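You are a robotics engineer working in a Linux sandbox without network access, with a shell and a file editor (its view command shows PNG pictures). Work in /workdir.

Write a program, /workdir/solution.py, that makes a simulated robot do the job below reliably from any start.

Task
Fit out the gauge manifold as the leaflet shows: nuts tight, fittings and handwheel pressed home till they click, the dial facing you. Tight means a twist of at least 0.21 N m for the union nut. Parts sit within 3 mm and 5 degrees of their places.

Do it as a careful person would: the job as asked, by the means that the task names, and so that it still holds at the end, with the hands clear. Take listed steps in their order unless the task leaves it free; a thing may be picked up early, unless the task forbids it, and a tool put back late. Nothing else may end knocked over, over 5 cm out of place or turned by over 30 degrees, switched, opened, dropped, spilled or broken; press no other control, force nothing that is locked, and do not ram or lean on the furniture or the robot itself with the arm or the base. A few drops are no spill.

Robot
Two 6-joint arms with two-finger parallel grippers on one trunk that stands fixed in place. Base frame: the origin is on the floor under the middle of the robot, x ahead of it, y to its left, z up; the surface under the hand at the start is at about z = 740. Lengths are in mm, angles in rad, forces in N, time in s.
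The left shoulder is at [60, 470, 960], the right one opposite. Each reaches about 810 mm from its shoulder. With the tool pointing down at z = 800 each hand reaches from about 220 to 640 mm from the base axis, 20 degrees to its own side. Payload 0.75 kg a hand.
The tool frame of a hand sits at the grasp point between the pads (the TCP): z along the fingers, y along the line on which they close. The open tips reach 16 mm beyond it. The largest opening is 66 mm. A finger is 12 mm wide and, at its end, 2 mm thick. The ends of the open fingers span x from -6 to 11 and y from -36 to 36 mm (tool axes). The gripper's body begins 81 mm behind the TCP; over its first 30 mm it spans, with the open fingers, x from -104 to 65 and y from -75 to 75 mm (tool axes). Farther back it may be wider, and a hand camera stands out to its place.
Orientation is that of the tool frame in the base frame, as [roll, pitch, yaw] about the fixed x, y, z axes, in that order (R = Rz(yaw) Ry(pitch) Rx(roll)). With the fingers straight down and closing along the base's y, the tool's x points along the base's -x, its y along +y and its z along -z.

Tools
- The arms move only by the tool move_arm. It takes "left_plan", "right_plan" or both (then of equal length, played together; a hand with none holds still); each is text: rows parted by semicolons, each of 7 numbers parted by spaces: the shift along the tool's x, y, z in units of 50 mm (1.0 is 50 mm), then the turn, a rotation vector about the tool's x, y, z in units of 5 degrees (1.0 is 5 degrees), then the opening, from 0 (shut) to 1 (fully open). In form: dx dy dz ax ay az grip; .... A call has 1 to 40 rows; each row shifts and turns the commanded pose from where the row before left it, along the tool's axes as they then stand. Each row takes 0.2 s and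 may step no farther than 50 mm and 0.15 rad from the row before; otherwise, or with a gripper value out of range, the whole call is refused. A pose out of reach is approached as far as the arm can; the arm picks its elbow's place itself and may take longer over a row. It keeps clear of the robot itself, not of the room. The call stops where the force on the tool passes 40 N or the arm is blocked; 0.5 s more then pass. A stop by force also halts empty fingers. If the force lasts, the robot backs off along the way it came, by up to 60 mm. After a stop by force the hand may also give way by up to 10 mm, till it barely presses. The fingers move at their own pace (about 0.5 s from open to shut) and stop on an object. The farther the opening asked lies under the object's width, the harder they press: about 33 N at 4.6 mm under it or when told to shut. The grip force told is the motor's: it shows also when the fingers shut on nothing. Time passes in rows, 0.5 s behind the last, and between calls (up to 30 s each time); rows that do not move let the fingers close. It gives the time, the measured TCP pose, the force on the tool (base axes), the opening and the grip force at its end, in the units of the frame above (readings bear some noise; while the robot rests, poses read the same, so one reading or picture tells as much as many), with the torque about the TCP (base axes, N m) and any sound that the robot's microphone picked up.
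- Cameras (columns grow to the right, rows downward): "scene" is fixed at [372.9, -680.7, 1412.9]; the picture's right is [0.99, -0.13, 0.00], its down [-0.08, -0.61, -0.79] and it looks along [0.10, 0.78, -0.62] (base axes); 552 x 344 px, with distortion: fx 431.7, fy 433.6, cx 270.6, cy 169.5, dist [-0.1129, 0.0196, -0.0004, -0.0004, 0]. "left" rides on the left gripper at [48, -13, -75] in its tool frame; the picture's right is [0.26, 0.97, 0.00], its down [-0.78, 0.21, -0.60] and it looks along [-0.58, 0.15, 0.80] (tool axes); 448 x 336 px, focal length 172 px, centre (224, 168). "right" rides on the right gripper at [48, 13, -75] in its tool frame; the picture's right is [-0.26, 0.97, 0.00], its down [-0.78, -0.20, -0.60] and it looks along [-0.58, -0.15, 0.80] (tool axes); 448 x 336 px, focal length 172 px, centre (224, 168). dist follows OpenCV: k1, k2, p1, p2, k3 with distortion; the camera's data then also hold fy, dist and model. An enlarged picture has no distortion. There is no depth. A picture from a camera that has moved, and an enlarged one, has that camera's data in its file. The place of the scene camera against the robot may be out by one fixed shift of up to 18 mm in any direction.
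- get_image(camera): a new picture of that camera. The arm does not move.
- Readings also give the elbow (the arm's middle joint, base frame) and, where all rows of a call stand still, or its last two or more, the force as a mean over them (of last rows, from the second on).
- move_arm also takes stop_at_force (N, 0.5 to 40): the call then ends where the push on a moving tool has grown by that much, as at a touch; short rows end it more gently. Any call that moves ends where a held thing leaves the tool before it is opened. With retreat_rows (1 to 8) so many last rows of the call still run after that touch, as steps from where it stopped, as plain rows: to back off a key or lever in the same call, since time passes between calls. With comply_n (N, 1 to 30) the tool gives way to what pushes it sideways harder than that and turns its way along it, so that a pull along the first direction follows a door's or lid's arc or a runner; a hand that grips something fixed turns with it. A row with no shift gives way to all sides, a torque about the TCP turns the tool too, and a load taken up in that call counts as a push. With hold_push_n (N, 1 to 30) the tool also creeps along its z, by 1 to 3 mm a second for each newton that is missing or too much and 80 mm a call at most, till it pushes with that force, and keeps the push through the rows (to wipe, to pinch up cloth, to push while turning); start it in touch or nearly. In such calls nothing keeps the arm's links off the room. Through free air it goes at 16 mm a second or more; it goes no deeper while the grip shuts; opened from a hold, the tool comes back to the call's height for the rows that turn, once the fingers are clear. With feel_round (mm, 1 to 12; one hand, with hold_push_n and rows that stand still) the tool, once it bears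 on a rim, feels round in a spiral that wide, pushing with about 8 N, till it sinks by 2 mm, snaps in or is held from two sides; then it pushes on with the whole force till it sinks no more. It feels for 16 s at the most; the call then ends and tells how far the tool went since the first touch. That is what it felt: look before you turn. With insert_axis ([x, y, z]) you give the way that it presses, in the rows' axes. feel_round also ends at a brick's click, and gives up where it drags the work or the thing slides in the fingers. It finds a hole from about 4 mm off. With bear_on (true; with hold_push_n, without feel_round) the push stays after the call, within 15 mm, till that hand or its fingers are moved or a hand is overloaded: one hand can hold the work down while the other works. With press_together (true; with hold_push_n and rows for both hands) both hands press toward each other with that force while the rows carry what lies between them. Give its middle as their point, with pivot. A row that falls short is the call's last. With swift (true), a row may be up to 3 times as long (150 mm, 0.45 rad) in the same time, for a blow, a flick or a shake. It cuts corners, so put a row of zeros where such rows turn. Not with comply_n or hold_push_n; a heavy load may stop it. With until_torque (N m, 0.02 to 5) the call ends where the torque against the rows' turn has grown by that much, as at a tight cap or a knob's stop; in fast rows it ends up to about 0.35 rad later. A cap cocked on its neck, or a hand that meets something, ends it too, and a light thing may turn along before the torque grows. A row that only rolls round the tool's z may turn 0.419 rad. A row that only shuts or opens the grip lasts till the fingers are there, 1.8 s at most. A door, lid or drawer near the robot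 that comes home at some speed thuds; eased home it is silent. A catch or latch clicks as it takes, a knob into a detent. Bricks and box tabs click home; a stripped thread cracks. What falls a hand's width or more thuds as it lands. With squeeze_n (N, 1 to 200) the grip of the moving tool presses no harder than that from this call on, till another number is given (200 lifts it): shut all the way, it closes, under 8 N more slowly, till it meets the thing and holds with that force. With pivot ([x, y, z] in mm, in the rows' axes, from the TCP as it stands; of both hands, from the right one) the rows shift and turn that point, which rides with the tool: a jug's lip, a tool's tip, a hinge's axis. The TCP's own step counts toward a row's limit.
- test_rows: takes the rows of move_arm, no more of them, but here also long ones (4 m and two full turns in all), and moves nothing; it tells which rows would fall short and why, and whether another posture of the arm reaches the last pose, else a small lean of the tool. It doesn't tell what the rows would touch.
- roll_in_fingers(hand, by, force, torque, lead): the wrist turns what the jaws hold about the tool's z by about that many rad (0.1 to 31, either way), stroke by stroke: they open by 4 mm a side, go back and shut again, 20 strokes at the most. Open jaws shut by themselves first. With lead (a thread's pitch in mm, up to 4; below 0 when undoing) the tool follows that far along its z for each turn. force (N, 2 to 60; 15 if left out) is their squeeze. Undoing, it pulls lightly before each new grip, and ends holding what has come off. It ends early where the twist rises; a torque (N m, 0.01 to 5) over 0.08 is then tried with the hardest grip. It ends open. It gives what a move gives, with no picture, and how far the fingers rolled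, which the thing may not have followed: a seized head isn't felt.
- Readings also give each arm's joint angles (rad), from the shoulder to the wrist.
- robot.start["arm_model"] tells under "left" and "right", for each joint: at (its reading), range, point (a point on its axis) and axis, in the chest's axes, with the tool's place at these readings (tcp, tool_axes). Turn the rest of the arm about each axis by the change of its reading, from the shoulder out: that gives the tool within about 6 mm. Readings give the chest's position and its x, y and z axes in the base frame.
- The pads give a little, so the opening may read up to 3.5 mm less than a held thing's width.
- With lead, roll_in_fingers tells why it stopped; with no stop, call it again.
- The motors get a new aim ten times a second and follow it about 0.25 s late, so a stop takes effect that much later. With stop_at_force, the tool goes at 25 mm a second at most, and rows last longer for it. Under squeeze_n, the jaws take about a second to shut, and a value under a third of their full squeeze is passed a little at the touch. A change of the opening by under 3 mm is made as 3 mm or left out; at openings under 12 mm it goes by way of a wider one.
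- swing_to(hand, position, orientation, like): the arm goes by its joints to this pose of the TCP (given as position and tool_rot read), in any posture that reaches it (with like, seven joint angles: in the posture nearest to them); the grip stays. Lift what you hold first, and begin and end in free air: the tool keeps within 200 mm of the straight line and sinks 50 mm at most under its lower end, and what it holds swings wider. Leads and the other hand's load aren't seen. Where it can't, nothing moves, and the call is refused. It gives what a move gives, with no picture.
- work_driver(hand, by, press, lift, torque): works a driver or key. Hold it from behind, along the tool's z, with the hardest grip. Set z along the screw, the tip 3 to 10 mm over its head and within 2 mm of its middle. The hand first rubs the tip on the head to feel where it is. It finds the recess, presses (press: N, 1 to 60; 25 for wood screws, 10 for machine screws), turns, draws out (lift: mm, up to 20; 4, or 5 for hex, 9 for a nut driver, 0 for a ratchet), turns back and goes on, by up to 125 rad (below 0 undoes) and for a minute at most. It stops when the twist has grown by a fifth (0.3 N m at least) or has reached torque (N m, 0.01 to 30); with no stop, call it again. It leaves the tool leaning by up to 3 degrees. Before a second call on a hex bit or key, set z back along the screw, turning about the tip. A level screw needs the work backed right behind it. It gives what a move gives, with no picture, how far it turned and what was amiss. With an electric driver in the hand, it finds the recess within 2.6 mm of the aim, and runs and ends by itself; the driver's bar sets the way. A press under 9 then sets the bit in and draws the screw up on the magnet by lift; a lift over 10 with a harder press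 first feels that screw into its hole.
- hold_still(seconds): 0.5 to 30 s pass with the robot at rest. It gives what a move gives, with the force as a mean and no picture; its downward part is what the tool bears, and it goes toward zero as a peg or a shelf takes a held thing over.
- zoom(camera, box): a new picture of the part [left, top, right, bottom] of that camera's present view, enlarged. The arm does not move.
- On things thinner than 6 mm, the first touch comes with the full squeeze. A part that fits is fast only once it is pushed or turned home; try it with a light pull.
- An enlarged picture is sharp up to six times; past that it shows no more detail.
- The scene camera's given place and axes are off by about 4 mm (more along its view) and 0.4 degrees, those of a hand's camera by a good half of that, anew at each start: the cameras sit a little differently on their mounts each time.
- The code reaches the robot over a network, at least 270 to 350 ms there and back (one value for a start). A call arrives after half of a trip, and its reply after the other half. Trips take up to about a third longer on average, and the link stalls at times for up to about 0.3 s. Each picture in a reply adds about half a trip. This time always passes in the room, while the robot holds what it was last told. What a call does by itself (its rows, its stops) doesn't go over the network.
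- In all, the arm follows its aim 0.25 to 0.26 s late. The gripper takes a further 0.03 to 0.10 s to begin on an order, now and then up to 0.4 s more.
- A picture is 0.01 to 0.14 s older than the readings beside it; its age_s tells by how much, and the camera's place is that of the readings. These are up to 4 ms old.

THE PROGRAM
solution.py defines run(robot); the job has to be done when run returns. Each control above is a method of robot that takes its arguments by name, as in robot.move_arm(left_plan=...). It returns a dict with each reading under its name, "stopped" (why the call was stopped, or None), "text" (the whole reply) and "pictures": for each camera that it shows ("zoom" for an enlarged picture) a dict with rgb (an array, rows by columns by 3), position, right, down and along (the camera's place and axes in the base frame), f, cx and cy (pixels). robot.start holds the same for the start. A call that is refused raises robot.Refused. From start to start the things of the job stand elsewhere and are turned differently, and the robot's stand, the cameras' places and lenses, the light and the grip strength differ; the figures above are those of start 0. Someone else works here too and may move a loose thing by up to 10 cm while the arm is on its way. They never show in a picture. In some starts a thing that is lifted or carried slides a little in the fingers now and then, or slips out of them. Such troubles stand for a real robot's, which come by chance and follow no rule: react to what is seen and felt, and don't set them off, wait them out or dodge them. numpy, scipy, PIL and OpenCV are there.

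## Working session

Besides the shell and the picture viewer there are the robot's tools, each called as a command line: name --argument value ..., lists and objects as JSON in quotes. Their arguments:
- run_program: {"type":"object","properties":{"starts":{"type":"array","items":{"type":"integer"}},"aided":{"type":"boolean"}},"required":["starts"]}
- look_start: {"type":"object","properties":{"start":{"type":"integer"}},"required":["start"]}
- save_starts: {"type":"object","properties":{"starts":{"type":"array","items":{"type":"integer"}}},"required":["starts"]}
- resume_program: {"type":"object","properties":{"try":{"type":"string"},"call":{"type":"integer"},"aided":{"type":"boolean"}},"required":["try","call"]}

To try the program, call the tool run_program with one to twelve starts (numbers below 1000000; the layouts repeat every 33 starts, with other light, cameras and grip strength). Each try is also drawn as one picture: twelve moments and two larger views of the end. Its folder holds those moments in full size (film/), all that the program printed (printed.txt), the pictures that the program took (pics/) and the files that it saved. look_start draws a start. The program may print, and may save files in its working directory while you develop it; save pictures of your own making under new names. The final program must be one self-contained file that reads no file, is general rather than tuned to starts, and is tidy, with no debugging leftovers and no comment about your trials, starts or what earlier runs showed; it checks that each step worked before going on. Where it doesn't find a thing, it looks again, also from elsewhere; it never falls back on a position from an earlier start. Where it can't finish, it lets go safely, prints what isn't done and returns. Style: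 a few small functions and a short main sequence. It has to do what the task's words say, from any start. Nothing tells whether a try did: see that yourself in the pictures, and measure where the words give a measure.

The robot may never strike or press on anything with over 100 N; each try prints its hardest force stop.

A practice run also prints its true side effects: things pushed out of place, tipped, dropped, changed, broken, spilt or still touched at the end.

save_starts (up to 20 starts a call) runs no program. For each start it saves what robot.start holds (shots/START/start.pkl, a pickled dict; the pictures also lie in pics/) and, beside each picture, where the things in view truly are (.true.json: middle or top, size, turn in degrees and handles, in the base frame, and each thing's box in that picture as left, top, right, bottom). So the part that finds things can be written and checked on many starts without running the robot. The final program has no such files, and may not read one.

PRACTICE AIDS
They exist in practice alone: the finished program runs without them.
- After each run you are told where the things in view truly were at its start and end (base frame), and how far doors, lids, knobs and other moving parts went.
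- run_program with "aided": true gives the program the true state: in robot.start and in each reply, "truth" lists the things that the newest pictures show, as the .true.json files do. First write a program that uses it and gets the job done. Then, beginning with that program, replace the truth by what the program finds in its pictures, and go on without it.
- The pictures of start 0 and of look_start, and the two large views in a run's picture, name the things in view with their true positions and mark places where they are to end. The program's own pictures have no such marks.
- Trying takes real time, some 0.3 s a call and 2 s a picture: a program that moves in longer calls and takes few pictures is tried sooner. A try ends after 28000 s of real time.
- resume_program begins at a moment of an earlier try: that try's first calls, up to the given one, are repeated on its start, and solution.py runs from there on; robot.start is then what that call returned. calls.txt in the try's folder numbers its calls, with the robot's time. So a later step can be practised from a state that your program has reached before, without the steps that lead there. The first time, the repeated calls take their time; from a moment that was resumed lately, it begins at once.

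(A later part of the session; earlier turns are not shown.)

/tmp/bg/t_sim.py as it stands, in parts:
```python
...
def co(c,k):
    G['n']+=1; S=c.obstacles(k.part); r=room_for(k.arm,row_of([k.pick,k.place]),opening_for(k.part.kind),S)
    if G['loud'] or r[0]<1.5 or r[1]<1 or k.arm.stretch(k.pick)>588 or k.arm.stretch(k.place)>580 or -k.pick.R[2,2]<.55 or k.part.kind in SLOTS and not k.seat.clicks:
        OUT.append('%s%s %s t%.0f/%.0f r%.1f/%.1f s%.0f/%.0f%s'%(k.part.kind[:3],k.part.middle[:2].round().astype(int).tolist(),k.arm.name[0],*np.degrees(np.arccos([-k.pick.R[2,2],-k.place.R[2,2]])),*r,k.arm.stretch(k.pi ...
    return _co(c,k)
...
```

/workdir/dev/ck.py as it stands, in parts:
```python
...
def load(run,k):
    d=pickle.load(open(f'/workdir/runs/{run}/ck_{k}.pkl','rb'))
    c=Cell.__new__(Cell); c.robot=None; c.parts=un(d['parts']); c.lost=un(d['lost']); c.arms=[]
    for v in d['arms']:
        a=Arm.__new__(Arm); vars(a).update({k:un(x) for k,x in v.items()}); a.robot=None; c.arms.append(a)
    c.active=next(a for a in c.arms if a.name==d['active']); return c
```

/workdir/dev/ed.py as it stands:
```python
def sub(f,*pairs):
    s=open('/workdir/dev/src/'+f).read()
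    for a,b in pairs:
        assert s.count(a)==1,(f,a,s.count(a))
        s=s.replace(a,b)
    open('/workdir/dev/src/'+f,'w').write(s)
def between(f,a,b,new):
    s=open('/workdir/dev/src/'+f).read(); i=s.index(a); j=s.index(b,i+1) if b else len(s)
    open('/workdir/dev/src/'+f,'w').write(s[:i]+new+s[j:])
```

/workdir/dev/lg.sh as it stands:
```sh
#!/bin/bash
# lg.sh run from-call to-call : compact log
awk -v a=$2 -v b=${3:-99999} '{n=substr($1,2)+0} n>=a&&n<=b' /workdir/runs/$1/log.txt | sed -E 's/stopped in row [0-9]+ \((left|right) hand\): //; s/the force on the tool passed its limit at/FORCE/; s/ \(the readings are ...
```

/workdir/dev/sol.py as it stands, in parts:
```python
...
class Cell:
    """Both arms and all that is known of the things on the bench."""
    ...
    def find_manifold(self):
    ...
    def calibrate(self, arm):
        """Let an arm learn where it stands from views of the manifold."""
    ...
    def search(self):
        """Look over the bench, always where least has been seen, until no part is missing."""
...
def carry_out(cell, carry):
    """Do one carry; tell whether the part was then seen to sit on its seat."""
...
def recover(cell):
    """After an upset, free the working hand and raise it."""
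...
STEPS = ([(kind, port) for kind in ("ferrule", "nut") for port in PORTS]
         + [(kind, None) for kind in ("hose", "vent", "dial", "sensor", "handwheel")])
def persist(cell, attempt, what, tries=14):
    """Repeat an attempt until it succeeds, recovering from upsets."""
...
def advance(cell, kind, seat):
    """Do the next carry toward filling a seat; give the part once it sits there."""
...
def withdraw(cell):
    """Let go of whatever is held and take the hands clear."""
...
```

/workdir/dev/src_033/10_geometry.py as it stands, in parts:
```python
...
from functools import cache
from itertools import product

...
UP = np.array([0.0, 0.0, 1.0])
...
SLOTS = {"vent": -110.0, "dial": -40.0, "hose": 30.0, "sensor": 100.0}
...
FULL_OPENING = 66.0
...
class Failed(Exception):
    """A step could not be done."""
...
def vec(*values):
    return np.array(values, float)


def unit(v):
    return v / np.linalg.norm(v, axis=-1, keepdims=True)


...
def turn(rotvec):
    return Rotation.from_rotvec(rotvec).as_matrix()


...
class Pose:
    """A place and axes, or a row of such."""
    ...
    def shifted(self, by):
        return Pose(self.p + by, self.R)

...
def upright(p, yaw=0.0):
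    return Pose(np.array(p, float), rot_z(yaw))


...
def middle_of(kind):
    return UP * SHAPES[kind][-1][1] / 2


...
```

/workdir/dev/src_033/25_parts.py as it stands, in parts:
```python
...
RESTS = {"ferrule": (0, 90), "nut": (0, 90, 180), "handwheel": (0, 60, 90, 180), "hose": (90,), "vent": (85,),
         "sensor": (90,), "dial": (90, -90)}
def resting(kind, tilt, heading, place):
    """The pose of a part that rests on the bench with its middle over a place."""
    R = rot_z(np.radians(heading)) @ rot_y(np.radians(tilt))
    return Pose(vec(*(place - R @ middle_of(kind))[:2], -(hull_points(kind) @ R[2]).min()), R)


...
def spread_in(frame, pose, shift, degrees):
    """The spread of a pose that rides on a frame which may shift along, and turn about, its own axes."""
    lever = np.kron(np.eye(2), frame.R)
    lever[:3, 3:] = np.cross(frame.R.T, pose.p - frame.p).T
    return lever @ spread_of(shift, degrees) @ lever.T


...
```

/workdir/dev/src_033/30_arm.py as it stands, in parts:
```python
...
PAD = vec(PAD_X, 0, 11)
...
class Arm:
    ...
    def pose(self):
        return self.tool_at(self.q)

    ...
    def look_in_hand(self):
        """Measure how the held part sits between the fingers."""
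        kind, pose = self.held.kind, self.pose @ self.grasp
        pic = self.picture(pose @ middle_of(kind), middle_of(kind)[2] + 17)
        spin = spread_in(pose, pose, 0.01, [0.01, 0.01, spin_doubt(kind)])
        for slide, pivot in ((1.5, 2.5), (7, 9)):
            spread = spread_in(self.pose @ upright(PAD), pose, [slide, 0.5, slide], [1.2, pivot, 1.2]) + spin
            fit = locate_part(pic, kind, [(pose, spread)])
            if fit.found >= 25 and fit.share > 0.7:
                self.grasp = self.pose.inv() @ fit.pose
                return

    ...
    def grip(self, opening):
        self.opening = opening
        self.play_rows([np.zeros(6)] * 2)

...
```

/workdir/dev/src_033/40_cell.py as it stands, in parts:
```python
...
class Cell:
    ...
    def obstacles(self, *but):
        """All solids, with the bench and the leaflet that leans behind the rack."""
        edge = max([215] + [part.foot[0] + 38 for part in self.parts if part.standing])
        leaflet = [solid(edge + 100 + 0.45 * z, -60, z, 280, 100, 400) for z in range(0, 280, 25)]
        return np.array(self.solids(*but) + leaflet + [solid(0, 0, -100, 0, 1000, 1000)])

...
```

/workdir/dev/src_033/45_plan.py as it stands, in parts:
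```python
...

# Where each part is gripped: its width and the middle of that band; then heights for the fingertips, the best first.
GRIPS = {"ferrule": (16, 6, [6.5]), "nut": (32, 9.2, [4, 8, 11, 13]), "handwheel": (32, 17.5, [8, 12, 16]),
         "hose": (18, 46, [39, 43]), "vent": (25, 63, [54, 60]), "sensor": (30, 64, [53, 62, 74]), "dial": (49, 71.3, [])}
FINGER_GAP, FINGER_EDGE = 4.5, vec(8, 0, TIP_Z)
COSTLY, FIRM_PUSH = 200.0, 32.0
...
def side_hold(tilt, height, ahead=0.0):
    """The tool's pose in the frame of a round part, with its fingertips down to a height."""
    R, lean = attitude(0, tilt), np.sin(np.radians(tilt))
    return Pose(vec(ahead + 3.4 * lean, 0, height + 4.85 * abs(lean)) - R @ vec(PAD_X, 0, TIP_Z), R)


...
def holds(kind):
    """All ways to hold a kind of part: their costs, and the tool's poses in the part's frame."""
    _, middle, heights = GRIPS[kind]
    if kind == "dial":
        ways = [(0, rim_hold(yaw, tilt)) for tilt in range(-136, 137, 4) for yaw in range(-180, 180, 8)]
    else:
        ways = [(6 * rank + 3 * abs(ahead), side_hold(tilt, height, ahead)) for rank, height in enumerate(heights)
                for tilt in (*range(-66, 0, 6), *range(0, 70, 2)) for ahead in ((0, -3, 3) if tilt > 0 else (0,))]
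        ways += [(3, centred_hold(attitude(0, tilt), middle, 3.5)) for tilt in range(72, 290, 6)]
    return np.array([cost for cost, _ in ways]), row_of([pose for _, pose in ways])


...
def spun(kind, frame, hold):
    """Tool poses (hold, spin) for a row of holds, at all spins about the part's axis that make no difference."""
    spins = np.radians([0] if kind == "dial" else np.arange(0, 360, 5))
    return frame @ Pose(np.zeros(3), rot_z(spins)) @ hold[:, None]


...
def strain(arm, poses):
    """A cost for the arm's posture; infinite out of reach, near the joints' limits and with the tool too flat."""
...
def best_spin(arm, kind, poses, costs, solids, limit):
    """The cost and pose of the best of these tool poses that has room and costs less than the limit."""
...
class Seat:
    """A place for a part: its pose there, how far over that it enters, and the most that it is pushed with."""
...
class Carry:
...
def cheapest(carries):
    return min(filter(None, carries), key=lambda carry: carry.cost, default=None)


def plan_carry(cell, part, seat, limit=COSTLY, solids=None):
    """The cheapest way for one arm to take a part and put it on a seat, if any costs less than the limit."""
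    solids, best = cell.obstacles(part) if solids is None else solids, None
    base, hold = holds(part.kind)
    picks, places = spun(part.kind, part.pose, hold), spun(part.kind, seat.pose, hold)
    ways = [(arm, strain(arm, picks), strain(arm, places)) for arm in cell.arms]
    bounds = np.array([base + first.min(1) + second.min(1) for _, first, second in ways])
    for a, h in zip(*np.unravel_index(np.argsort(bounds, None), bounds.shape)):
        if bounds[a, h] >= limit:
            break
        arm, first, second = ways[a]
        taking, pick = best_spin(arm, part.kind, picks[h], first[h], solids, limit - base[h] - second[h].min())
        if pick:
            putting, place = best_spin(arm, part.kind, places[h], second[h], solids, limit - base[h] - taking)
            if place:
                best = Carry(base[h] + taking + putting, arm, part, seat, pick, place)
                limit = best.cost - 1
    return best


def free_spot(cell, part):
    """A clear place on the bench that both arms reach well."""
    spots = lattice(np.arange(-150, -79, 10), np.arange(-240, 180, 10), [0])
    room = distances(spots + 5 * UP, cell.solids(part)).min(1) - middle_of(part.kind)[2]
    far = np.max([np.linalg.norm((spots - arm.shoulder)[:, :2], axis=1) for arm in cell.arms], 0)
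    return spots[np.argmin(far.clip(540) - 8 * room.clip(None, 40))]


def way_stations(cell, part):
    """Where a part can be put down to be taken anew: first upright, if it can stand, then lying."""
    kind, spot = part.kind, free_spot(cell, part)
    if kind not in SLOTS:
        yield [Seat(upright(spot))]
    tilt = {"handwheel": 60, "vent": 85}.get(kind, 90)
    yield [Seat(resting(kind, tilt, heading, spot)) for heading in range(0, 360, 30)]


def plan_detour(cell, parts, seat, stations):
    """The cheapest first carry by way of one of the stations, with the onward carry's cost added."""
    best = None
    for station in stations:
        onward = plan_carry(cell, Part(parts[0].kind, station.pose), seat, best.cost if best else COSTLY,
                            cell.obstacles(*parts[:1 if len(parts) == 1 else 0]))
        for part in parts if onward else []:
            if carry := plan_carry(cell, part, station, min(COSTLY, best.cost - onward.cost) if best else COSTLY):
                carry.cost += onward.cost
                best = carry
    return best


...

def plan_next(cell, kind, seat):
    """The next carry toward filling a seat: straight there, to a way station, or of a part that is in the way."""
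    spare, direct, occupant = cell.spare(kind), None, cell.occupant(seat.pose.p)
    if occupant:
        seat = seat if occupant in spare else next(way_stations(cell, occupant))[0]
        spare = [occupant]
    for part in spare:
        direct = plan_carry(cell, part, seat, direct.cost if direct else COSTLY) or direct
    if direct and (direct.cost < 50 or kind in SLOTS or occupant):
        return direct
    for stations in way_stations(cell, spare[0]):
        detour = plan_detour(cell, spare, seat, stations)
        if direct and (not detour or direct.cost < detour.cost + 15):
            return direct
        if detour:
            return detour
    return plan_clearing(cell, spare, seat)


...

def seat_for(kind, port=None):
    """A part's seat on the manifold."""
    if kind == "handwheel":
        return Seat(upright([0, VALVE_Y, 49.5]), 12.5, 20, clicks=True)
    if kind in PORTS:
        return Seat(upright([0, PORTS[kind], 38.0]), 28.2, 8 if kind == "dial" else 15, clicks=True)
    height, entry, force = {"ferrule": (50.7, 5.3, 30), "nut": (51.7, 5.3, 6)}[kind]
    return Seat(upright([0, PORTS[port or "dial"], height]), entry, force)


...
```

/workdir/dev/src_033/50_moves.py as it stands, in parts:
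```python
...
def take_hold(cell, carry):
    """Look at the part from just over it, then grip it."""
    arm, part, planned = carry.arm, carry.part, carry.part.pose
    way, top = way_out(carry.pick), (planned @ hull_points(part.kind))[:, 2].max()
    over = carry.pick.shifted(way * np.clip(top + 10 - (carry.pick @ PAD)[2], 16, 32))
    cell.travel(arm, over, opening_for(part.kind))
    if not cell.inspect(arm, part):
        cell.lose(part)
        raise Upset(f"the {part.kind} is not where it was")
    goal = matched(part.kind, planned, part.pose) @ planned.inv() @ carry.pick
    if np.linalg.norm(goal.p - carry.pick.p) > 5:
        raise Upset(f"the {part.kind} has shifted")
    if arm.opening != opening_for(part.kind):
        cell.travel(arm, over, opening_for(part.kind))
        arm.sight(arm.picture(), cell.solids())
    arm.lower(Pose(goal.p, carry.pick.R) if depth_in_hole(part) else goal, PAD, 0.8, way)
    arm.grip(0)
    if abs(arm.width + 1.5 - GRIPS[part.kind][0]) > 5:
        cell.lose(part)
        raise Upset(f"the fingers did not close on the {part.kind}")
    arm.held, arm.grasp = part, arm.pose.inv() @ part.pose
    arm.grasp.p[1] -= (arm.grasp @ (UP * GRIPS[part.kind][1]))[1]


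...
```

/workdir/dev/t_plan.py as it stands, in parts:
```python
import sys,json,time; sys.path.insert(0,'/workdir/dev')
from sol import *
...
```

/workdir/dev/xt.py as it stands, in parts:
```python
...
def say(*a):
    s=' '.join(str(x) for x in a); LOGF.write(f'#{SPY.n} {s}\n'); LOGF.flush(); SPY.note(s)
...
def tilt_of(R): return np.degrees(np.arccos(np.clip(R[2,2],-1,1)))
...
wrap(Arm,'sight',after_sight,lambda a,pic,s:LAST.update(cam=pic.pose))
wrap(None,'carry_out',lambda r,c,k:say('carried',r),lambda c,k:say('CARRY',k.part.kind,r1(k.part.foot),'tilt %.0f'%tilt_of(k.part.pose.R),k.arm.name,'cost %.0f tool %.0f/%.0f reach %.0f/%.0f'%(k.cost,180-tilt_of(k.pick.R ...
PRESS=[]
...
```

```bash
cd /workdir/dev; cat > /tmp/e.py <<'E'
from ed import *
sub('10_geometry.py',('from itertools import product','from itertools import combinations, product'))
sub('30_arm.py',('''        self.opening = opening
''','''        self.opening = min(opening, FULL_OPENING)
'''))
sub('45_plan.py',
('''# Where each part is gripped: its width and the middle of that band; then heights for the fingertips, the best first.
GRIPS = {"ferrule": (16, 6, [6.5]), "nut": (32, 9.2, [4, 8, 11, 13]), "handwheel": (32, 17.5, [8, 12, 16]),
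         "hose": (18, 46, [39, 43]), "vent": (25, 63, [54, 60]), "sensor": (30, 64, [53, 62, 74]), "dial": (49, 71.3, [])}
''','''# Where each part is gripped: its width and the middle of that band; then heights for the fingertips with their costs.
GRIPS = {"ferrule": (16, 6, {6.5: 0, 8: 50}), "nut": (32, 9.2, {4: 0, 8: 6, 11: 12, 13: 18, 14.5: 60}),
         "handwheel": (32, 17.5, {8: 0, 12: 6, 16: 12, 19: 50}), "hose": (18, 46, {39: 0, 43: 6}),
         "vent": (25, 63, {54: 0, 60: 6}), "sensor": (30, 64, {53: 0, 62: 6, 74: 12}), "dial": (49, 71.3, {})}
'''),
('''(6 * rank + 3 * abs(ahead), side_hold(tilt, height, ahead)) for rank, height in enumerate(heights)''',
 '''(cost + 3 * abs(ahead), side_hold(tilt, height, ahead)) for height, cost in heights.items()'''))
between('45_plan.py','def plan_carry(','def free_spot','''def plan_canted(cell, part, seat, cant, limit, solids):
    """The cheapest carry that begins with the hand canted to one side; the part aligns with the pads as they close."""
    base, hold = holds(part.kind)
    base, best = base + (14 + 2 * abs(cant)) * (cant != 0), None
    base, hold = base[base < limit], hold[base < limit]
    if not len(base):
        return None
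    picks = spun(part.kind, part.pose, hold @ Pose(PAD, turn(vec(np.radians(cant), 0, 0))) @ upright(-PAD))
    places = spun(part.kind, seat.pose, hold)
    ways = [(arm, strain(arm, picks), strain(arm, places)) for arm in cell.arms]
    bounds = np.array([base + first.min(1) + second.min(1) for _, first, second in ways])
    for a, h in zip(*np.unravel_index(np.argsort(bounds, None), bounds.shape)):
        if bounds[a, h] >= limit:
            break
        arm, first, second = ways[a]
        taking, pick = best_spin(arm, part.kind, picks[h], first[h], solids, limit - base[h] - second[h].min())
        if pick:
            putting, place = best_spin(arm, part.kind, places[h], second[h], solids, limit - base[h] - taking)
            if place:
                best = Carry(base[h] + taking + putting, arm, part, seat, pick, place)
                limit = best.cost - 1
    return best


def plan_carry(cell, part, seat, limit=COSTLY, solids=None):
    """The cheapest way for one arm to take a part and put it on a seat, if any costs less than the limit."""
    solids, best = cell.obstacles(part) if solids is None else solids, None
    for cant in (0,) if part.kind in SLOTS else (0, 8, -8, 16, -16):
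        best = plan_canted(cell, part, seat, cant, best.cost - 1 if best else limit, solids) or best
    return best


''')
between('45_plan.py','def way_stations','def plan_detour','''def way_stations(cell, part):
    """For each of a part's rests, upright first, the seats where it can be put down to be taken anew."""
    spot = free_spot(cell, part)
    for tilt in RESTS[part.kind]:
        yield [Seat(resting(part.kind, tilt, heading, spot)) for heading in range(0, 360, 30 if tilt % 180 else 360)]


def plan_removal(cell, part, *gone):
    """The cheapest way to take a part and hold it over a free spot, as if some other parts were gone."""
    aloft = Seat(Pose(free_spot(cell, part) + 60 * UP, part.pose.R))
    return plan_carry(cell, part, aloft, solids=cell.obstacles(part, *gone))


''')
between('45_plan.py','def plan_next','def seat_for','''def plan_staging(cell, parts, seat):
    """A carry to a way station from which the seat can be reached, or else to one where the part is better off."""
    parts = [part for part in parts if plan_removal(cell, part)]
    rests = list(way_stations(cell, parts[0])) if parts else []
    for stations in rests:
        if carry := plan_detour(cell, parts, seat, stations):
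            return carry
    for stations in rests:
        if carry := cheapest(plan_carry(cell, part, station) for part in parts for station in stations
                             if station.pose.R[2, 2] > part.pose.R[2, 2] + 0.2
                             or np.linalg.norm(station.pose @ middle_of(part.kind) - part.middle) > 40):
            return carry
    return None


def plan_clearing(cell, part):
    """A carry that takes one of the fewest other parts away that keep the hands from this one."""
    near = [other for other in cell.parts
            if not other.fitted and other is not part and np.linalg.norm(other.middle - part.middle) < 190]
    for count in (1, 2, 3) if plan_removal(cell, part, *near) else ():
        ways = [(carry.cost + 30 * any(other.kind == "dial" for other in others), others)
                for others in combinations(near, count) if (carry := plan_removal(cell, part, *others))]
        for other in (other for _, others in sorted(ways, key=lambda way: way[0]) for other in others):
            if carry := plan_staging(cell, [other], seat_for(other.kind)):
                return carry
    return None


def plan_next(cell, kind, seat):
    """The next carry toward filling a seat: straight there, to a way station, or of a part that is in the way."""
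    spare, direct, occupant = cell.spare(kind), None, cell.occupant(seat.pose.p)
    if occupant:
        seat = seat if occupant in spare else next(way_stations(cell, occupant))[0]
        spare = [occupant]
    for part in spare:
        direct = plan_carry(cell, part, seat, direct.cost if direct else COSTLY) or direct
    if direct and (direct.cost < 50 or kind in SLOTS or occupant):
        return direct
    if direct:
        detour = plan_detour(cell, spare, seat, next(way_stations(cell, spare[0])))
        return detour if detour and detour.cost + 15 < direct.cost else direct
    carry = plan_staging(cell, spare, seat) or next(filter(None, (plan_clearing(cell, part) for part in spare)), None)
    if not carry:
        raise Failed(f"no arm can get at the {spare[0].kind}")
    return carry


''')
sub('50_moves.py',('''    arm.grasp.p[1] -= (arm.grasp @ (UP * GRIPS[part.kind][1]))[1]
''','''    if part.kind != "dial":
        across = arm.grasp.R[:, 2]
        arm.grasp = Pose(PAD, turn(np.cross(across, unit(across * [1, 0, 1])))) @ arm.grasp.shifted(-PAD)
    arm.grasp.p[1] -= (arm.grasp @ (UP * GRIPS[part.kind][1]))[1]
'''))
sub('30_arm.py',('''        for slide, pivot in ((1.5, 2.5), (7, 9)):
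            spread = spread_in(self.pose @ upright(PAD), pose, [slide, 0.5, slide], [1.2, pivot, 1.2]) + spin''',
'''        for slide, pivot, cant in ((1.5, 2.5, 1.2), (7, 9, 4)):
            spread = spread_in(self.pose @ upright(PAD), pose, [slide, 0.5, slide], [cant, pivot, 1.2]) + spin'''))
E
python3 /tmp/e.py 2>&1 || PYTHONPATH=. python3 /tmp/e.py; python3 build.py; sed -i 's/or r\[0\]<1.5/or abs(k.pick.R[2,1])>.1 and k.part.standing or r[0]<1.5/; s/'"'"'%s%s %s t%.0f\/%.0f r/'"'"'%s%s %s c%.0f t%.0f\/%.0f r/; s/k.arm.name\[0\],\*np/k.arm.name[0],np.degrees(np.arcsin(k.pick.R[2,1])),*np/' t_sim.py; ./par.sh 0-9 10-19 330
```

```text
Traceback (most recent call last):
  File "/tmp/e.py", line 1, in <module>
    from ed import *
ModuleNotFoundError: No module named 'ed'
0 ok [460   0] 13 50s nut[37, -20] r c0 t16/16 r1.8/10.7 s590/507 | dia[110, -40] r c37 t44/44 r6.1/16.2 s529/572
1 ok [410 150] 13 14s fer[224, -36] l c-13 t41/38 r1.3/1.2 s541/413
2 ok [460 -50] 14 40s fer[62, 43] r c0 t22/22 r0.7/1.3 s578/451 | dia[110, -40] r c-0 t36/54 r20.0/1.8 s542/539>st
3 ok [460 100] 13 9s dia[110, -40] l c-14 t28/28 r20.0/20.0 s563/384
4 ok [460  50] 14 33s sen[110, 100] l c0 t66/24 r7.1/9.9 s530/438>st | dia[110, -40] l c-20 t32/32 r16.4/20.0 s581/398
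5 ok [460   0] 15 17s dia[110, -40] r c37 t44/44 r6.1/16.2 s529/572
6 ok [ 460 -100] 14 18s fer[45, 142] l c0 t10/10 r2.7/6.5 s592/499>st | dia[110, -40] r c15 t24/24 r20.0/20.0 s528/559
7 ok [460 100] 13 7s dia[110, -40] l c-14 t28/28 r20.0/20.0 s563/384
8 ok [510  50] 14 14s dia[110, -40] l c-37 t44/44 r8.6/16.2 s587/411
9 ok [460   0] 16 24s sen[110, 100] l c0 t66/24 r7.1/9.9 s528/438>st | dia[110, -40] r c37 t44/44 r6.1/16.2 s529/572
10 ok [460   0] 13 41s nut[42, -14] r c0 t20/20 r2.3/9.1 s589/492 | dia[110, -40] r c37 t44/44 r6.1/16.2 s529/572
11 ok [460  50] 14 70s nut[42, -57] r c8 t16/14 r3.6/8.0 s585/484>st | dia[110, -40] l c-20 t32/32 r16.4/20.0 s581/398
12 ok [510   0] 15 20s dia[110, -40] r c52 t56/56 r5.3/5.8 s554/573
13 ok [460   0] 15 17s dia[110, -40] r c37 t44/44 r6.1/16.2 s529/572
14 ok [460   0] 13 7s dia[110, -40] r c37 t44/44 r6.1/16.2 s529/572
15 ok [460 -50] 13 8s dia[110, -40] r c23 t32/32 r18.6/20.0 s531/569
16 ok [460 100] 13 21s nut[179, 42] l c8 t20/18 r2.4/9.1 s592/540 | dia[110, -40] l c-14 t28/28 r20.0/20.0 s563/384
17 ok [460 -50] 14 14s dia[110, -40] r c23 t32/32 r18.6/20.0 s531/569
18 ok [ 460 -100] 13 10s dia[110, -40] r c17 t24/24 r20.0/20.0 s530/556
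19 ok [410 100] 14 38s nut[170, -80] r c13 t41/38 r0.2/12.2 s577/473 | dia[110, -40] l c-10 t16/16 r20.0/20.0 s564/386
```

```bash
cd /workdir/dev; cat > xe.py <<'E'
# experiments chosen by start
KNOWN={}
def which():
    p=vec(*SPY.start['left_position'],*SPY.start['right_position'])
    return min(KNOWN,key=lambda k:np.abs(p-KNOWN[k]).max())
def setup():
    c=Cell(SPY); c.find_manifold()
    for a in c.arms: c.calibrate(a)
    c.search(); return c
def put_rest(c,p,tilt):
    """dev: bring a part into a rest"""
    for _ in range(3):
        spot=free_spot(c,p)
        k=cheapest(plan_carry(c,p,Seat(resting(p.kind,tilt,h,spot))) for h in range(0,360,30 if tilt%180 else 360))
        try:
            carry_out(c,k)
        except Upset: recover(c)
        if c.lost:
            c.search(); p=c.parts[-1]
        say('REST',p.kind,tilt,'is %.0f'%tilt_of(p.pose.R))
        if abs(tilt_of(p.pose.R)-tilt)<15: return p
    return p
def fit_this(c,p,port):
    hide=[q for q in c.parts if q.kind==p.kind and q is not p and not q.fitted]
    sp=Cell.spare; Cell.spare=lambda s,k:[q for q in sp(s,k) if q not in hide]
    seat=seat_for(p.kind,port); persist(c,lambda:advance(c,p.kind,seat),'x'); Cell.spare=sp
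def near(c,kind): return min(c.spare(kind),key=lambda p:np.linalg.norm(p.foot-[-120,0,0]))
def exp_rests(c):
    p=put_rest(c,near(c,'handwheel'),90); p=put_rest(c,p,180); fit_this(c,p,None)
    p=put_rest(c,near(c,'ferrule'),90); fit_this(c,p,'vent')
    p=put_rest(c,near(c,'nut'),90); p=put_rest(c,p,180); fit_this(c,p,'vent')
def exp_cant(c,cant):
    global plan_canted
    pc=plan_canted
    plan_canted=lambda cell,part,seat,k,limit,solids: pc(cell,part,seat,k,limit+50,solids) if abs(k)==cant else None
    for kind,port in STEPS[:8]+STEPS[-1:]:
        seat=seat_for(kind,port); persist(c,lambda:advance(c,kind,seat),'x')
_run0=_run
def _run(robot):
    st=which(); f=PLAN.get(st)
    if not f: return _run0(robot)
    c=setup()
    try: f(c)
    except Failed as e: print('failed',e)
    withdraw(c)
E
cat > mkx.py <<'E'
import pickle,sys
K={}
for st in range(20):
    S=pickle.load(open(f'/workdir/shots/{st}/start.pkl','rb')); K[st]=list(map(float,[*S['left_position'],*S['right_position']]))
open('xk.py','w').write('KNOWN=%r\nPLAN={%s}\n'%(K,sys.argv[1]))
E
python3 mkx.py "7:exp_rests,17:exp_rests,18:exp_rests,0:lambda c:exp_cant(c,16),13:lambda c:exp_cant(c,16),15:lambda c:exp_cant(c,8)"
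sed -i "s/'cost %.0f tool %.0f\/%.0f reach %.0f\/%.0f'%(k.cost,/'cost %.0f cant %.0f tool %.0f\/%.0f reach %.0f\/%.0f'%(k.cost,np.degrees(np.arcsin(k.pick.R[2,1])),/" xt.py
python3 build.py; mkdir -p /tmp/bg; cp sol.py t_sim.py t_plan.py /tmp/bg/; (cd /tmp/bg; sed -i "s#sys.path.insert(0,'/workdir/dev')#sys.path.insert(0,'/tmp/bg')#" t_plan.py; OMP_NUM_THREADS=1 OPENBLAS_NUM_THREADS=1 nohup python3 t_sim.py 106 107 114 128 132 139 155 158 164 10000-10059 > b.txt 2>&1 &) ; python3 build.py xh.py xt.py xe.py xk.py; tail -3 ../solution.py | cut -c1-200
```

```text
KNOWN={0: [387.2, 157.5, 975.8, 314.9, -162.1, 1034.7], 1: [383.5, 412.4, 1026.0, 348.6, -56.5, 974.7], 2: [303.1, 183.3, 1094.5, 324.8, -141.9, 999.5], 3: [319.2, 154.8, 1068.3, 275.3, -92.0, 1054.1]
PLAN={7:exp_rests,17:exp_rests,18:exp_rests,0:lambda c:exp_cant(c,16),13:lambda c:exp_cant(c,16),15:lambda c:exp_cant(c,8)}
```

run_program --starts '[7,17,18,0,13,15,1,19]'

```text
start 7: the program ran to its end; ended at 1598 s after 966 calls; force stops 9, the hardest at 40 N; side effects: none; picture: runs/034_start7/film.png
truly, at the start (base frame, mm): sealing ferrule middle [415.0, 280.0, 746.0], turned 79.0 degrees; sealing ferrule middle [525.0, 254.0, 746.0], turned 103.0 degrees; sealing ferrule middle [371.0, 125.0, 746.0], turned -33.0 degrees; sealing ferrule middle [293.0, 232.0, 746.0], turned 140.0 degrees; union nut middle [406.0, 66.0, 749.0], turned 64.0 degrees; dial gauge middle [570.0, 60.0, 792.0], turned -90.0 degrees; union nut middle [515.0, -121.0, 749.0], turned 36.0 degrees; vacuum sensor middle [570.0, 200.0, 792.0], turned -90.0 degrees; union nut middle [412.0, -143.0, 749.0], turned -173.0 degrees; vent fitting middle [570.0, -10.0, 779.0], turned -90.0 degrees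; union nut middle [366.0, 202.0, 749.0], turned -115.0 degrees; hose nozzle middle [570.0, 130.0, 783.0], turned -90.0 degrees; valve handwheel middle [292.0, -171.0, 752.0], turned 96.0 degrees
truly, at the end (base frame, mm): sealing ferrule middle [415.0, 280.0, 746.0], turned 79.0 degrees; sealing ferrule middle [525.0, 254.0, 746.0], turned 103.0 degrees; sealing ferrule middle [459.0, 88.0, 797.0], turned -43.0 degrees; sealing ferrule middle [293.0, 232.0, 746.0], turned 140.0 degrees; union nut middle [460.0, 88.0, 801.0], turned -75.0 degrees; dial gauge middle [570.0, 60.0, 792.0], turned -90.0 degrees; union nut middle [515.0, -121.0, 749.0], turned 36.0 degrees; vacuum sensor middle [570.0, 200.0, 792.0], turned -90.0 degrees; union nut middle [412.0, -143.0, 749.0], turned -173.0 degrees; vent fitting middle [570.0, -10.0, 779.0], turned -90.0 degrees; union nut middle [366.0, 202.0, 749.0], turned -115.0 degrees; hose nozzle middle [570.0, 130.0, 783.0], turned -90.0 degrees; valve handwheel middle [460.0, -40.0, 802.0], turned -15.0 degrees; wear plate middle [560.0, -535.0, 752.0], turned -90.0 degrees

start 17: the program ran to its end; ended at 516 s after 268 calls; force stops 0; side effects: none; picture: runs/034_start17/film.png
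truly, at the start (base frame, mm): sealing ferrule middle [315.0, -117.0, 746.0], turned -156.0 degrees; sealing ferrule middle [339.0, -65.0, 746.0], turned -148.0 degrees; sealing ferrule middle [274.0, -187.0, 746.0], turned 176.0 degrees; sealing ferrule middle [407.0, -39.0, 746.0], turned 136.0 degrees; union nut middle [539.0, -312.0, 749.0], turned 135.0 degrees; dial gauge middle [570.0, -90.0, 792.0], turned -90.0 degrees; union nut middle [539.0, 140.0, 749.0], turned 50.0 degrees; vacuum sensor middle [570.0, 50.0, 792.0], turned -90.0 degrees; union nut middle [315.0, 107.0, 749.0], turned 141.0 degrees; vent fitting middle [570.0, -160.0, 779.0], turned -90.0 degrees; union nut middle [501.0, -54.0, 749.0], turned -164.0 degrees; hose nozzle middle [570.0, -20.0, 783.0], turned -90.0 degrees; valve handwheel middle [374.0, 51.0, 752.0], turned 78.0 degrees
truly, at the end (base frame, mm): sealing ferrule middle [315.0, -117.0, 746.0], turned -156.0 degrees; sealing ferrule middle [460.0, -62.0, 797.0], turned -111.0 degrees; sealing ferrule middle [274.0, -187.0, 746.0], turned 176.0 degrees; sealing ferrule middle [407.0, -39.0, 746.0], turned 136.0 degrees; union nut middle [539.0, -312.0, 749.0], turned 135.0 degrees; dial gauge middle [570.0, -90.0, 792.0], turned -90.0 degrees; union nut middle [539.0, 140.0, 749.0], turned 50.0 degrees; vacuum sensor middle [570.0, 50.0, 792.0], turned -90.0 degrees; union nut middle [307.0, 0.0, 756.0], turned 30.0 degrees; vent fitting middle [570.0, -160.0, 779.0], turned -90.0 degrees; union nut middle [501.0, -54.0, 749.0], turned -164.0 degrees; valve handwheel middle [460.0, -190.0, 802.0], turned 30.0 degrees
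st,np.degrees(np.arcsin(k.pick.R[2,1])),180-tilt_of(k.pick.R),180-tilt_of(k.place.R),k.arm.stretch(k.pick),k.arm.stretch(k.place)),'to',r1(k.seat.pose.p)))
                                                                               ^^^^^^
AttributeError: 'NoneType' object has no attribute 'part'

start 18: the program ran to its end; ended at 544 s after 285 calls; force stops 0; side effects: none; picture: runs/034_start18/film.png
truly, at the start (base frame, mm): sealing ferrule middle [271.0, -76.0, 746.0], turned 81.0 degrees; sealing ferrule middle [260.0, 39.0, 746.0], turned -157.0 degrees; sealing ferrule middle [381.0, -4.0, 746.0], turned -92.0 degrees; sealing ferrule middle [511.0, -169.0, 746.0], turned -87.0 degrees; union nut middle [362.0, -111.0, 749.0], turned -169.0 degrees; dial gauge middle [570.0, -140.0, 792.0], turned -90.0 degrees; union nut middle [339.0, 75.0, 749.0], turned 110.0 degrees; vacuum sensor middle [570.0, 0.0, 792.0], turned -90.0 degrees; union nut middle [416.0, -129.0, 749.0], turned 89.0 degrees; vent fitting middle [570.0, -210.0, 779.0], turned -90.0 degrees; union nut middle [527.0, -312.0, 749.0], turned 17.0 degrees; hose nozzle middle [570.0, -70.0, 783.0], turned -90.0 degrees; valve handwheel middle [303.0, -209.0, 752.0], turned -1.0 degrees
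truly, at the end (base frame, mm): sealing ferrule middle [460.0, -111.0, 798.0], turned 170.0 degrees; sealing ferrule middle [260.0, 39.0, 746.0], turned -157.0 degrees; sealing ferrule middle [381.0, -4.0, 746.0], turned -92.0 degrees; sealing ferrule middle [511.0, -169.0, 746.0], turned -87.0 degrees; union nut middle [314.0, -13.0, 755.0], turned -30.0 degrees; dial gauge middle [570.0, -140.0, 792.0], turned -90.0 degrees; union nut middle [339.0, 75.0, 749.0], turned 110.0 degrees; vacuum sensor middle [570.0, 0.0, 792.0], turned -90.0 degrees; union nut middle [416.0, -129.0, 749.0], turned 89.0 degrees; vent fitting middle [570.0, -210.0, 779.0], turned -90.0 degrees; union nut middle [527.0, -312.0, 749.0], turned 17.0 degrees; hose nozzle middle [570.0, -70.0, 783.0], turned -90.0 degrees; valve handwheel middle [460.0, -240.0, 802.0], turned 28.0 degrees
st,np.degrees(np.arcsin(k.pick.R[2,1])),180-tilt_of(k.pick.R),180-tilt_of(k.place.R),k.arm.stretch(k.pick),k.arm.stretch(k.place)),'to',r1(k.seat.pose.p)))
                                                                               ^^^^^^
AttributeError: 'NoneType' object has no attribute 'part'

start 0: the program ran to its end; ended at 2661 s after 1568 calls; force stops 2, the hardest at 40 N; side effects: none; picture: runs/034_start0/film.png
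truly, at the start (base frame, mm): sealing ferrule middle [389.0, 46.0, 746.0], turned 141.0 degrees; sealing ferrule middle [405.0, 8.0, 746.0], turned 50.0 degrees; sealing ferrule middle [622.0, 145.0, 746.0], turned -171.0 degrees; sealing ferrule middle [528.0, 208.0, 746.0], turned -154.0 degrees; union nut middle [318.0, -62.0, 749.0], turned 62.0 degrees; dial gauge middle [570.0, -40.0, 792.0], turned -90.0 degrees; union nut middle [572.0, -219.0, 749.0], turned 45.0 degrees; vacuum sensor middle [570.0, 100.0, 792.0], turned -90.0 degrees; union nut middle [497.0, -20.0, 749.0], turned 105.0 degrees; vent fitting middle [570.0, -110.0, 779.0], turned -90.0 degrees; union nut middle [267.0, 81.0, 749.0], turned -156.0 degrees; hose nozzle middle [570.0, 30.0, 783.0], turned -90.0 degrees; valve handwheel middle [296.0, -142.0, 752.0], turned 15.0 degrees
truly, at the end (base frame, mm): sealing ferrule middle [460.0, -13.0, 798.0], turned 60.0 degrees; sealing ferrule middle [460.0, 119.0, 798.0], turned -146.0 degrees; sealing ferrule middle [461.0, 54.0, 797.0], turned -121.0 degrees; union nut middle [460.0, 54.0, 801.0], turned 82.0 degrees; dial gauge middle [570.0, -40.0, 792.0], turned -90.0 degrees; union nut middle [460.0, -12.0, 801.0], turned 92.0 degrees; vacuum sensor middle [570.0, 100.0, 792.0], turned -90.0 degrees; union nut middle [460.0, 120.0, 801.0], turned 71.0 degrees; vent fitting middle [570.0, -110.0, 779.0], turned -90.0 degrees; union nut middle [460.0, -78.0, 801.0], turned -151.0 degrees; hose nozzle middle [570.0, 30.0, 783.0], turned -90.0 degrees; valve handwheel middle [460.0, -140.0, 802.0], turned 36.0 degrees; wear plate middle [560.0, -635.0, 752.0], turned -90.0 degrees

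start 13: the program ran to its end; ended at 2111 s after 1210 calls; force stops 0; side effects: none; picture: runs/034_start13/film.png
truly, at the start (base frame, mm): sealing ferrule middle [385.0, 123.0, 746.0], turned 93.0 degrees; sealing ferrule middle [386.0, 40.0, 746.0], turned -94.0 degrees; sealing ferrule middle [528.0, 194.0, 746.0], turned -50.0 degrees; sealing ferrule middle [323.0, 224.0, 746.0], turned 88.0 degrees; union nut middle [504.0, 29.0, 749.0], turned -31.0 degrees; dial gauge middle [570.0, -40.0, 792.0], turned -90.0 degrees; union nut middle [347.0, -238.0, 749.0], turned -65.0 degrees; vacuum sensor middle [570.0, 100.0, 792.0], turned -90.0 degrees; union nut middle [303.0, -5.0, 749.0], turned -14.0 degrees; vent fitting middle [570.0, -110.0, 779.0], turned -90.0 degrees; union nut middle [376.0, -3.0, 749.0], turned -80.0 degrees; hose nozzle middle [570.0, 30.0, 783.0], turned -90.0 degrees; valve handwheel middle [348.0, -104.0, 752.0], turned 97.0 degrees
truly, at the end (base frame, mm): sealing ferrule middle [460.0, -11.0, 798.0], turned -138.0 degrees; sealing ferrule middle [461.0, -78.0, 797.0], turned -162.0 degrees; union nut middle [460.0, -78.0, 801.0], turned -69.0 degrees; dial gauge middle [570.0, -40.0, 792.0], turned -90.0 degrees; union nut middle [460.0, 54.0, 801.0], turned -107.0 degrees; vacuum sensor middle [570.0, 100.0, 792.0], turned -90.0 degrees; union nut middle [460.0, -12.0, 801.0], turned 1.0 degrees; vent fitting middle [570.0, -110.0, 779.0], turned -90.0 degrees; union nut middle [460.0, 120.0, 801.0], turned 1.0 degrees; hose nozzle middle [570.0, 30.0, 783.0], turned -90.0 degrees; valve handwheel middle [460.0, -140.0, 802.0], turned 96.0 degrees; wear plate middle [560.0, -635.0, 752.0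], turned -90.0 degrees

start 15: the program ran to its end; ended at 642 s after 410 calls; force stops 0; side effects: none; picture: runs/034_start15/film.png
truly, at the start (base frame, mm): sealing ferrule middle [385.0, 84.0, 746.0], turned 150.0 degrees; sealing ferrule middle [399.0, 151.0, 746.0], turned 125.0 degrees; sealing ferrule middle [510.0, -106.0, 746.0], turned -79.0 degrees; sealing ferrule middle [515.0, -48.0, 746.0], turned -15.0 degrees; union nut middle [389.0, -38.0, 749.0], turned 78.0 degrees; dial gauge middle [570.0, -90.0, 792.0], turned -90.0 degrees; union nut middle [408.0, -111.0, 749.0], turned 7.0 degrees; vacuum sensor middle [570.0, 50.0, 792.0], turned -90.0 degrees; union nut middle [321.0, -181.0, 749.0], turned 43.0 degrees; vent fitting middle [570.0, -160.0, 779.0], turned -90.0 degrees; union nut middle [278.0, -261.0, 749.0], turned 84.0 degrees; hose nozzle middle [570.0, -20.0, 783.0], turned -90.0 degrees; valve handwheel middle [317.0, -110.0, 752.0], turned 138.0 degrees
truly, at the end (base frame, mm): sealing ferrule middle [460.0, 69.0, 797.0], turned 140.0 degrees; union nut middle [460.0, -128.0, 801.0], turned 88.0 degrees; dial gauge middle [570.0, -90.0, 792.0], turned -90.0 degrees; union nut middle [460.0, -62.0, 801.0], turned 28.0 degrees; vacuum sensor middle [570.0, 50.0, 792.0], turned -90.0 degrees; union nut middle [460.0, 4.0, 801.0], turned 54.0 degrees; vent fitting middle [570.0, -160.0, 779.0], turned -90.0 degrees; union nut middle [460.0, 70.0, 801.0], turned -59.0 degrees; hose nozzle middle [570.0, -20.0, 783.0], turned -90.0 degrees; valve handwheel middle [460.0, -190.0, 802.0], turned 126.0 degrees

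start 1: the program ran to its end; ended at 1733 s after 1076 calls; force stops 0; side effects: none; picture: runs/034_start1/film.png
truly, at the start (base frame, mm): sealing ferrule middle [634.0, 114.0, 746.0], turned 164.0 degrees; sealing ferrule middle [443.0, 84.0, 746.0], turned 60.0 degrees; sealing ferrule middle [282.0, 128.0, 746.0], turned -4.0 degrees; union nut middle [356.0, 139.0, 749.0], turned -19.0 degrees; dial gauge middle [520.0, 110.0, 792.0], turned -90.0 degrees; union nut middle [282.0, -24.0, 749.0], turned -109.0 degrees; vacuum sensor middle [520.0, 250.0, 792.0], turned -90.0 degrees; union nut middle [401.0, -66.0, 749.0], turned 113.0 degrees; vent fitting middle [520.0, 40.0, 779.0], turned -90.0 degrees; union nut middle [469.0, -59.0, 749.0], turned -162.0 degrees; hose nozzle middle [520.0, 180.0, 783.0], turned -90.0 degrees; valve handwheel middle [312.0, 297.0, 752.0], turned -18.0 degrees
truly, at the end (base frame, mm): union nut middle [410.0, 204.0, 797.0], turned 61.0 degrees; vacuum sensor middle [410.0, 204.0, 826.0], turned -90.0 degrees; union nut middle [410.0, 138.0, 797.0], turned -11.0 degrees; vent fitting middle [410.0, 138.0, 813.0], turned -75.0 degrees; union nut middle [410.0, 72.0, 797.0], turned 3.0 degrees; hose nozzle middle [410.0, 72.0, 817.0], turned -79.0 degrees; valve handwheel middle [410.0, 10.0, 802.0], turned -19.0 degrees; wear plate middle [510.0, -485.0, 752.0], turned -90.0 degrees; gear case middle [600.0, -485.0, 757.0], turned -90.0 degrees

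start 19: the program ran to its end; ended at 2228 s after 1356 calls; force stops 0; side effects: none; picture: runs/034_start19/film.png
truly, at the start (base frame, mm): sealing ferrule middle [225.0, 202.0, 746.0], turned -8.0 degrees; sealing ferrule middle [439.0, -61.0, 746.0], turned 153.0 degrees; sealing ferrule middle [251.0, 75.0, 746.0], turned 143.0 degrees; union nut middle [580.0, 20.0, 749.0], turned 16.0 degrees; dial gauge middle [520.0, 60.0, 792.0], turned -90.0 degrees; union nut middle [289.0, 27.0, 749.0], turned -75.0 degrees; vacuum sensor middle [520.0, 200.0, 792.0], turned -90.0 degrees; union nut middle [388.0, -116.0, 749.0], turned -30.0 degrees; vent fitting middle [520.0, -10.0, 779.0], turned -90.0 degrees; union nut middle [281.0, -92.0, 749.0], turned 6.0 degrees; hose nozzle middle [520.0, 130.0, 783.0], turned -90.0 degrees; valve handwheel middle [459.0, 217.0, 752.0], turned -73.0 degrees
truly, at the end (base frame, mm): union nut middle [410.0, 22.0, 797.0], turned -148.0 degrees; dial gauge middle [410.0, 220.0, 826.0], turned -90.0 degrees; union nut middle [410.0, 220.0, 797.0], turned 158.0 degrees; vacuum sensor middle [410.0, 154.0, 826.0], turned -91.0 degrees; union nut middle [410.0, 88.0, 797.0], turned -179.0 degrees; vent fitting middle [410.0, 88.0, 813.0], turned -81.0 degrees; union nut middle [410.0, 154.0, 797.0], turned -135.0 degrees; hose nozzle middle [410.0, 22.0, 817.0], turned -108.0 degrees; valve handwheel middle [410.0, -40.0, 802.0], turned 14.0 degrees; wear plate middle [510.0, -535.0, 752.0], turned -90.0 degrees; gear case middle [600.0, -535.0, 757.0], turned -90.0 degrees
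```

```bash
cd /workdir/dev; for s in 7 17 18; do echo "=== $s"; ./lg.sh 034_start$s 0 | grep -E 'CARRY|REST|!!|carried|searched' | cut -c1-170 | head -60; done
```

```text
=== 7
#68 searched v110,-110 d110,-40 h110,30 s110,100 n-47,-242 f67,159 n-95,101 f-89,24 n54,-220 f-168,132 n-53,-33 h-167,-270 f-45,180 missing []
#68 CARRY handwheel [-167.1,-270.3,0.4] tilt 0 right cost 51 cant -0 tool 48/42 reach 540/539 to [-160.4,-104.0,16.5]
#95 carried True
#95 REST handwheel 90 is 89
#95 CARRY handwheel [-158.6,-102.5,15.0] tilt 89 left cost 84 cant -1 tool 43/48 reach 429/530 to [-150.0,-110.0,24.0]
#99 !! Upset a pose was out of reach
#101 REST handwheel 180 is 89
#101 CARRY handwheel [-158.6,-102.5,15.0] tilt 89 left cost 84 cant -1 tool 43/48 reach 429/530 to [-150.0,-110.0,24.0]
#102 !! Upset a pose was out of reach
#104 REST handwheel 180 is 89
#104 CARRY handwheel [-158.6,-102.5,15.0] tilt 89 left cost 84 cant -1 tool 43/48 reach 429/530 to [-150.0,-110.0,24.0]
#105 !! Upset a pose was out of reach
#107 REST handwheel 180 is 89
#107 CARRY handwheel [-158.6,-102.5,15.0] tilt 89 right cost 54 cant -1 tool 23/66 reach 523/529 to [0.0,-140.0,49.5]
#149 carried True
#149 CARRY ferrule [-89.1,24.5,0.3] tilt 0 left cost 60 cant 0 tool 56/34 reach 537/486 to [-153.0,-115.2,8.0]
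#179 carried False
#179 REST ferrule 90 is 91
#179 CARRY ferrule [-149.3,-117.4,9.5] tilt 91 left cost 70 cant 1 tool 25/66 reach 500/535 to [0.0,-12.0,50.7]
#230 carried True
#230 CARRY nut [-53.2,-32.7,1.8] tilt 0 left cost 55 cant -0 tool 42/48 reach 537/487 to [-140.8,-110.0,16.0]
#246 !! Upset a pose was out of reach
#248 !! Upset there is no free way
#264 !! Upset a pose was out of reach
#279 REST nut 90 is 0
#279 CARRY nut [-150.0,-110.0,0.0] tilt 0 right cost 55 cant -0 tool 56/34 reach 539/533 to [-158.0,-105.4,16.0]
#307 carried False
#307 REST nut 90 is 91
#307 CARRY nut [-155.7,-99.6,20.1] tilt 91 left cost 60 cant 5 tool 47/42 reach 425/519 to [-150.0,-110.0,18.5]
#337 !! Upset FORCE 40 N
#381 !! Upset FORCE 40 N
#388 !! Upset FORCE 40 N
#404 REST nut 180 is 90
#404 CARRY nut [-159.2,-110.0,16.0] tilt 90 left cost 59 cant -2 tool 48/42 reach 484/519 to [-150.0,-110.0,18.5]
#435 !! Upset FORCE 40 N
#525 !! Upset FORCE 40 N
#554 !! Upset FORCE 40 N
#569 REST nut 180 is 90
#569 CARRY nut [-159.2,-110.0,16.0] tilt 90 left cost 59 cant -0 tool 48/42 reach 487/519 to [-150.0,-110.0,18.5]
#600 !! Upset FORCE 40 N
#686 !! Upset FORCE 40 N
#746 !! Upset FORCE 40 N
#759 !! Upset a pose was out of reach
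#762 !! Upset a pose was out of reach
#828 REST nut 180 is 90
#828 CARRY nut [-159.2,-110.0,16.0] tilt 90 left cost 60 cant -16 tool 27/68 reach 541/535 to [0.0,-12.0,51.7]
#872 carried False
#885 searched v110,-110 d110,-40 h110,30 s110,100 n-47,-242 f67,159 n-95,101 n54,-220 f-168,132 f-45,180 n-90,-40 missing []
#885 CARRY nut [-90.4,-39.7,1.0] tilt 1 left cost 6 cant 0 tool 4/4 reach 501/544 to [0.0,-12.0,51.7]
#895 !! Upset the nut is not where it was
#900 searched v110,-110 d110,-40 h110,30 s110,100 n-47,-242 f67,159 n-95,101 n54,-220 f-168,132 f-45,180 n-93,-39 missing []
#900 CARRY nut [-92.7,-38.9,19.5] tilt 180 right cost 109 cant -0 tool 48/42 reach 532/452 to [-145.4,-118.0,16.0]
#925 carried False
#925 CARRY nut [-137.7,-116.6,18.6] tilt 90 left cost 50 cant 1 tool 24/66 reach 457/535 to [0.0,-12.0,51.7]
#965 carried True
=== 17
#42 searched v110,-110 d110,-40 h110,30 s110,100 n42,-3 n-145,157 n80,-261 f-52,12 f-120,-13 h-85,102 f-185,-137 f-144,-67 n83,192 missing []
#42 CARRY handwheel [-85.3,102.3,3.1] tilt 1 right cost 55 cant 1 tool 42/48 reach 535/474 to [-156.0,60.4,16.5]
#47 !! Upset the handwheel has shifted
#49 REST handwheel 90 is 1
#49 CARRY handwheel [-86.9,99.6,-0.9] tilt 1 right cost 55 cant -1 tool 42/48 reach 539/474 to [-156.0,60.4,16.5]
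#81 carried False
#81 REST handwheel 90 is 89
#81 CARRY handwheel [-155.2,61.2,13.7] tilt 89 right cost 121 cant -20 tool 42/54 reach 573/534 to [-150.0,50.0,24.0]
#110 carried True
#110 REST handwheel 180 is 179
#110 CARRY handwheel [-150.6,51.6,23.3] tilt 179 left cost 138 cant -0 tool 31/60 reach 428/474 to [-144.0,60.4,16.5]
#139 carried False
#139 CARRY handwheel [-142.4,58.6,14.4] tilt 89 right cost 49 cant 1 tool 23/66 reach 453/517 to [0.0,-140.0,49.5]
#171 carried True
#171 CARRY ferrule [-120.3,-13.4,1.1] tilt 0 right cost 60 cant 0 tool 48/42 reach 538/485 to [-144.0,50.0,8.0]
#199 carried False
#199 REST ferrule 90 is 90
#199 CARRY ferrule [-143.6,53.0,8.2] tilt 90 right cost 72 cant 1 tool 24/66 reach 498/528 to [0.0,-12.0,50.7]
#234 carried True
#234 CARRY nut [-144.7,157.0,1.7] tilt 0 right cost 54 cant -0 tool 42/48 reach 500/474 to [-154.6,58.0,16.0]
#261 carried False
#261 REST nut 90 is 90
#261 CARRY nut [-157.2,56.4,15.2] tilt 90 left cost 72 cant -15 tool 39/54 reach 413/531 to [-150.0,50.0,18.5]
#266 !! Upset the nut has shifted
#268 REST nut 180 is 87
    wrap(None,'carry_out',lambda r,c,k:say('carried',r),lambda c,k:say('CARRY',k.part.kind,r1(k.part.foot),'tilt %.0f'%t ... f(k.pick.R),180-tilt_of(k.place.R),k.arm.stre
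=== 18
#42 searched v110,-110 d110,-40 h110,30 s110,100 n-121,174 n68,-211 n-43,-28 f-79,97 f53,-68 n-98,-10 f-200,139 f-188,24 h-155,-108 missing []
#42 CARRY handwheel [-155.3,-108.0,1.4] tilt 0 right cost 51 cant -0 tool 48/42 reach 519/473 to [-156.0,110.4,16.5]
#69 carried True
#69 REST handwheel 90 is 89
#69 CARRY handwheel [-156.7,109.7,15.7] tilt 89 left cost 90 cant -14 tool 39/54 reach 414/531 to [-150.0,100.0,24.0]
#104 carried True
#104 REST handwheel 180 is 180
#104 CARRY handwheel [-148.9,100.8,23.8] tilt 180 left cost 133 cant 0 tool 42/48 reach 471/474 to [-144.0,110.4,16.5]
#130 carried True
#130 CARRY handwheel [-144.5,111.7,14.7] tilt 89 right cost 49 cant -1 tool 23/66 reach 451/533 to [0.0,-140.0,49.5]
#169 carried True
#169 CARRY ferrule [-187.7,24.3,0.9] tilt 0 left cost 61 cant -0 tool 56/34 reach 532/479 to [-153.0,94.8,8.0]
#196 carried True
#196 REST ferrule 90 is 90
#196 CARRY ferrule [-150.6,93.6,8.2] tilt 90 left cost 74 cant -0 tool 42/48 reach 475/551 to [0.0,-12.0,50.7]
#244 carried True
#244 CARRY nut [-97.9,-9.5,0.0] tilt 0 left cost 53 cant 0 tool 42/48 reach 518/478 to [-154.6,82.0,16.0]
#276 carried False
#276 REST nut 90 is 90
#276 CARRY nut [-149.9,78.9,15.2] tilt 90 left cost 93 cant 20 tool 40/54 reach 581/536 to [-150.0,90.0,18.5]
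#283 !! Upset a pose was out of reach
#285 REST nut 180 is 87
    wrap(None,'carry_out',lambda r,c,k:say('carried',r),lambda c,k:say('CARRY',k.part.kind,r1(k.part.foot),'tilt %.0f'%t ... f(k.pick.R),180-tilt_of(k.place.R),k.arm.stre
```

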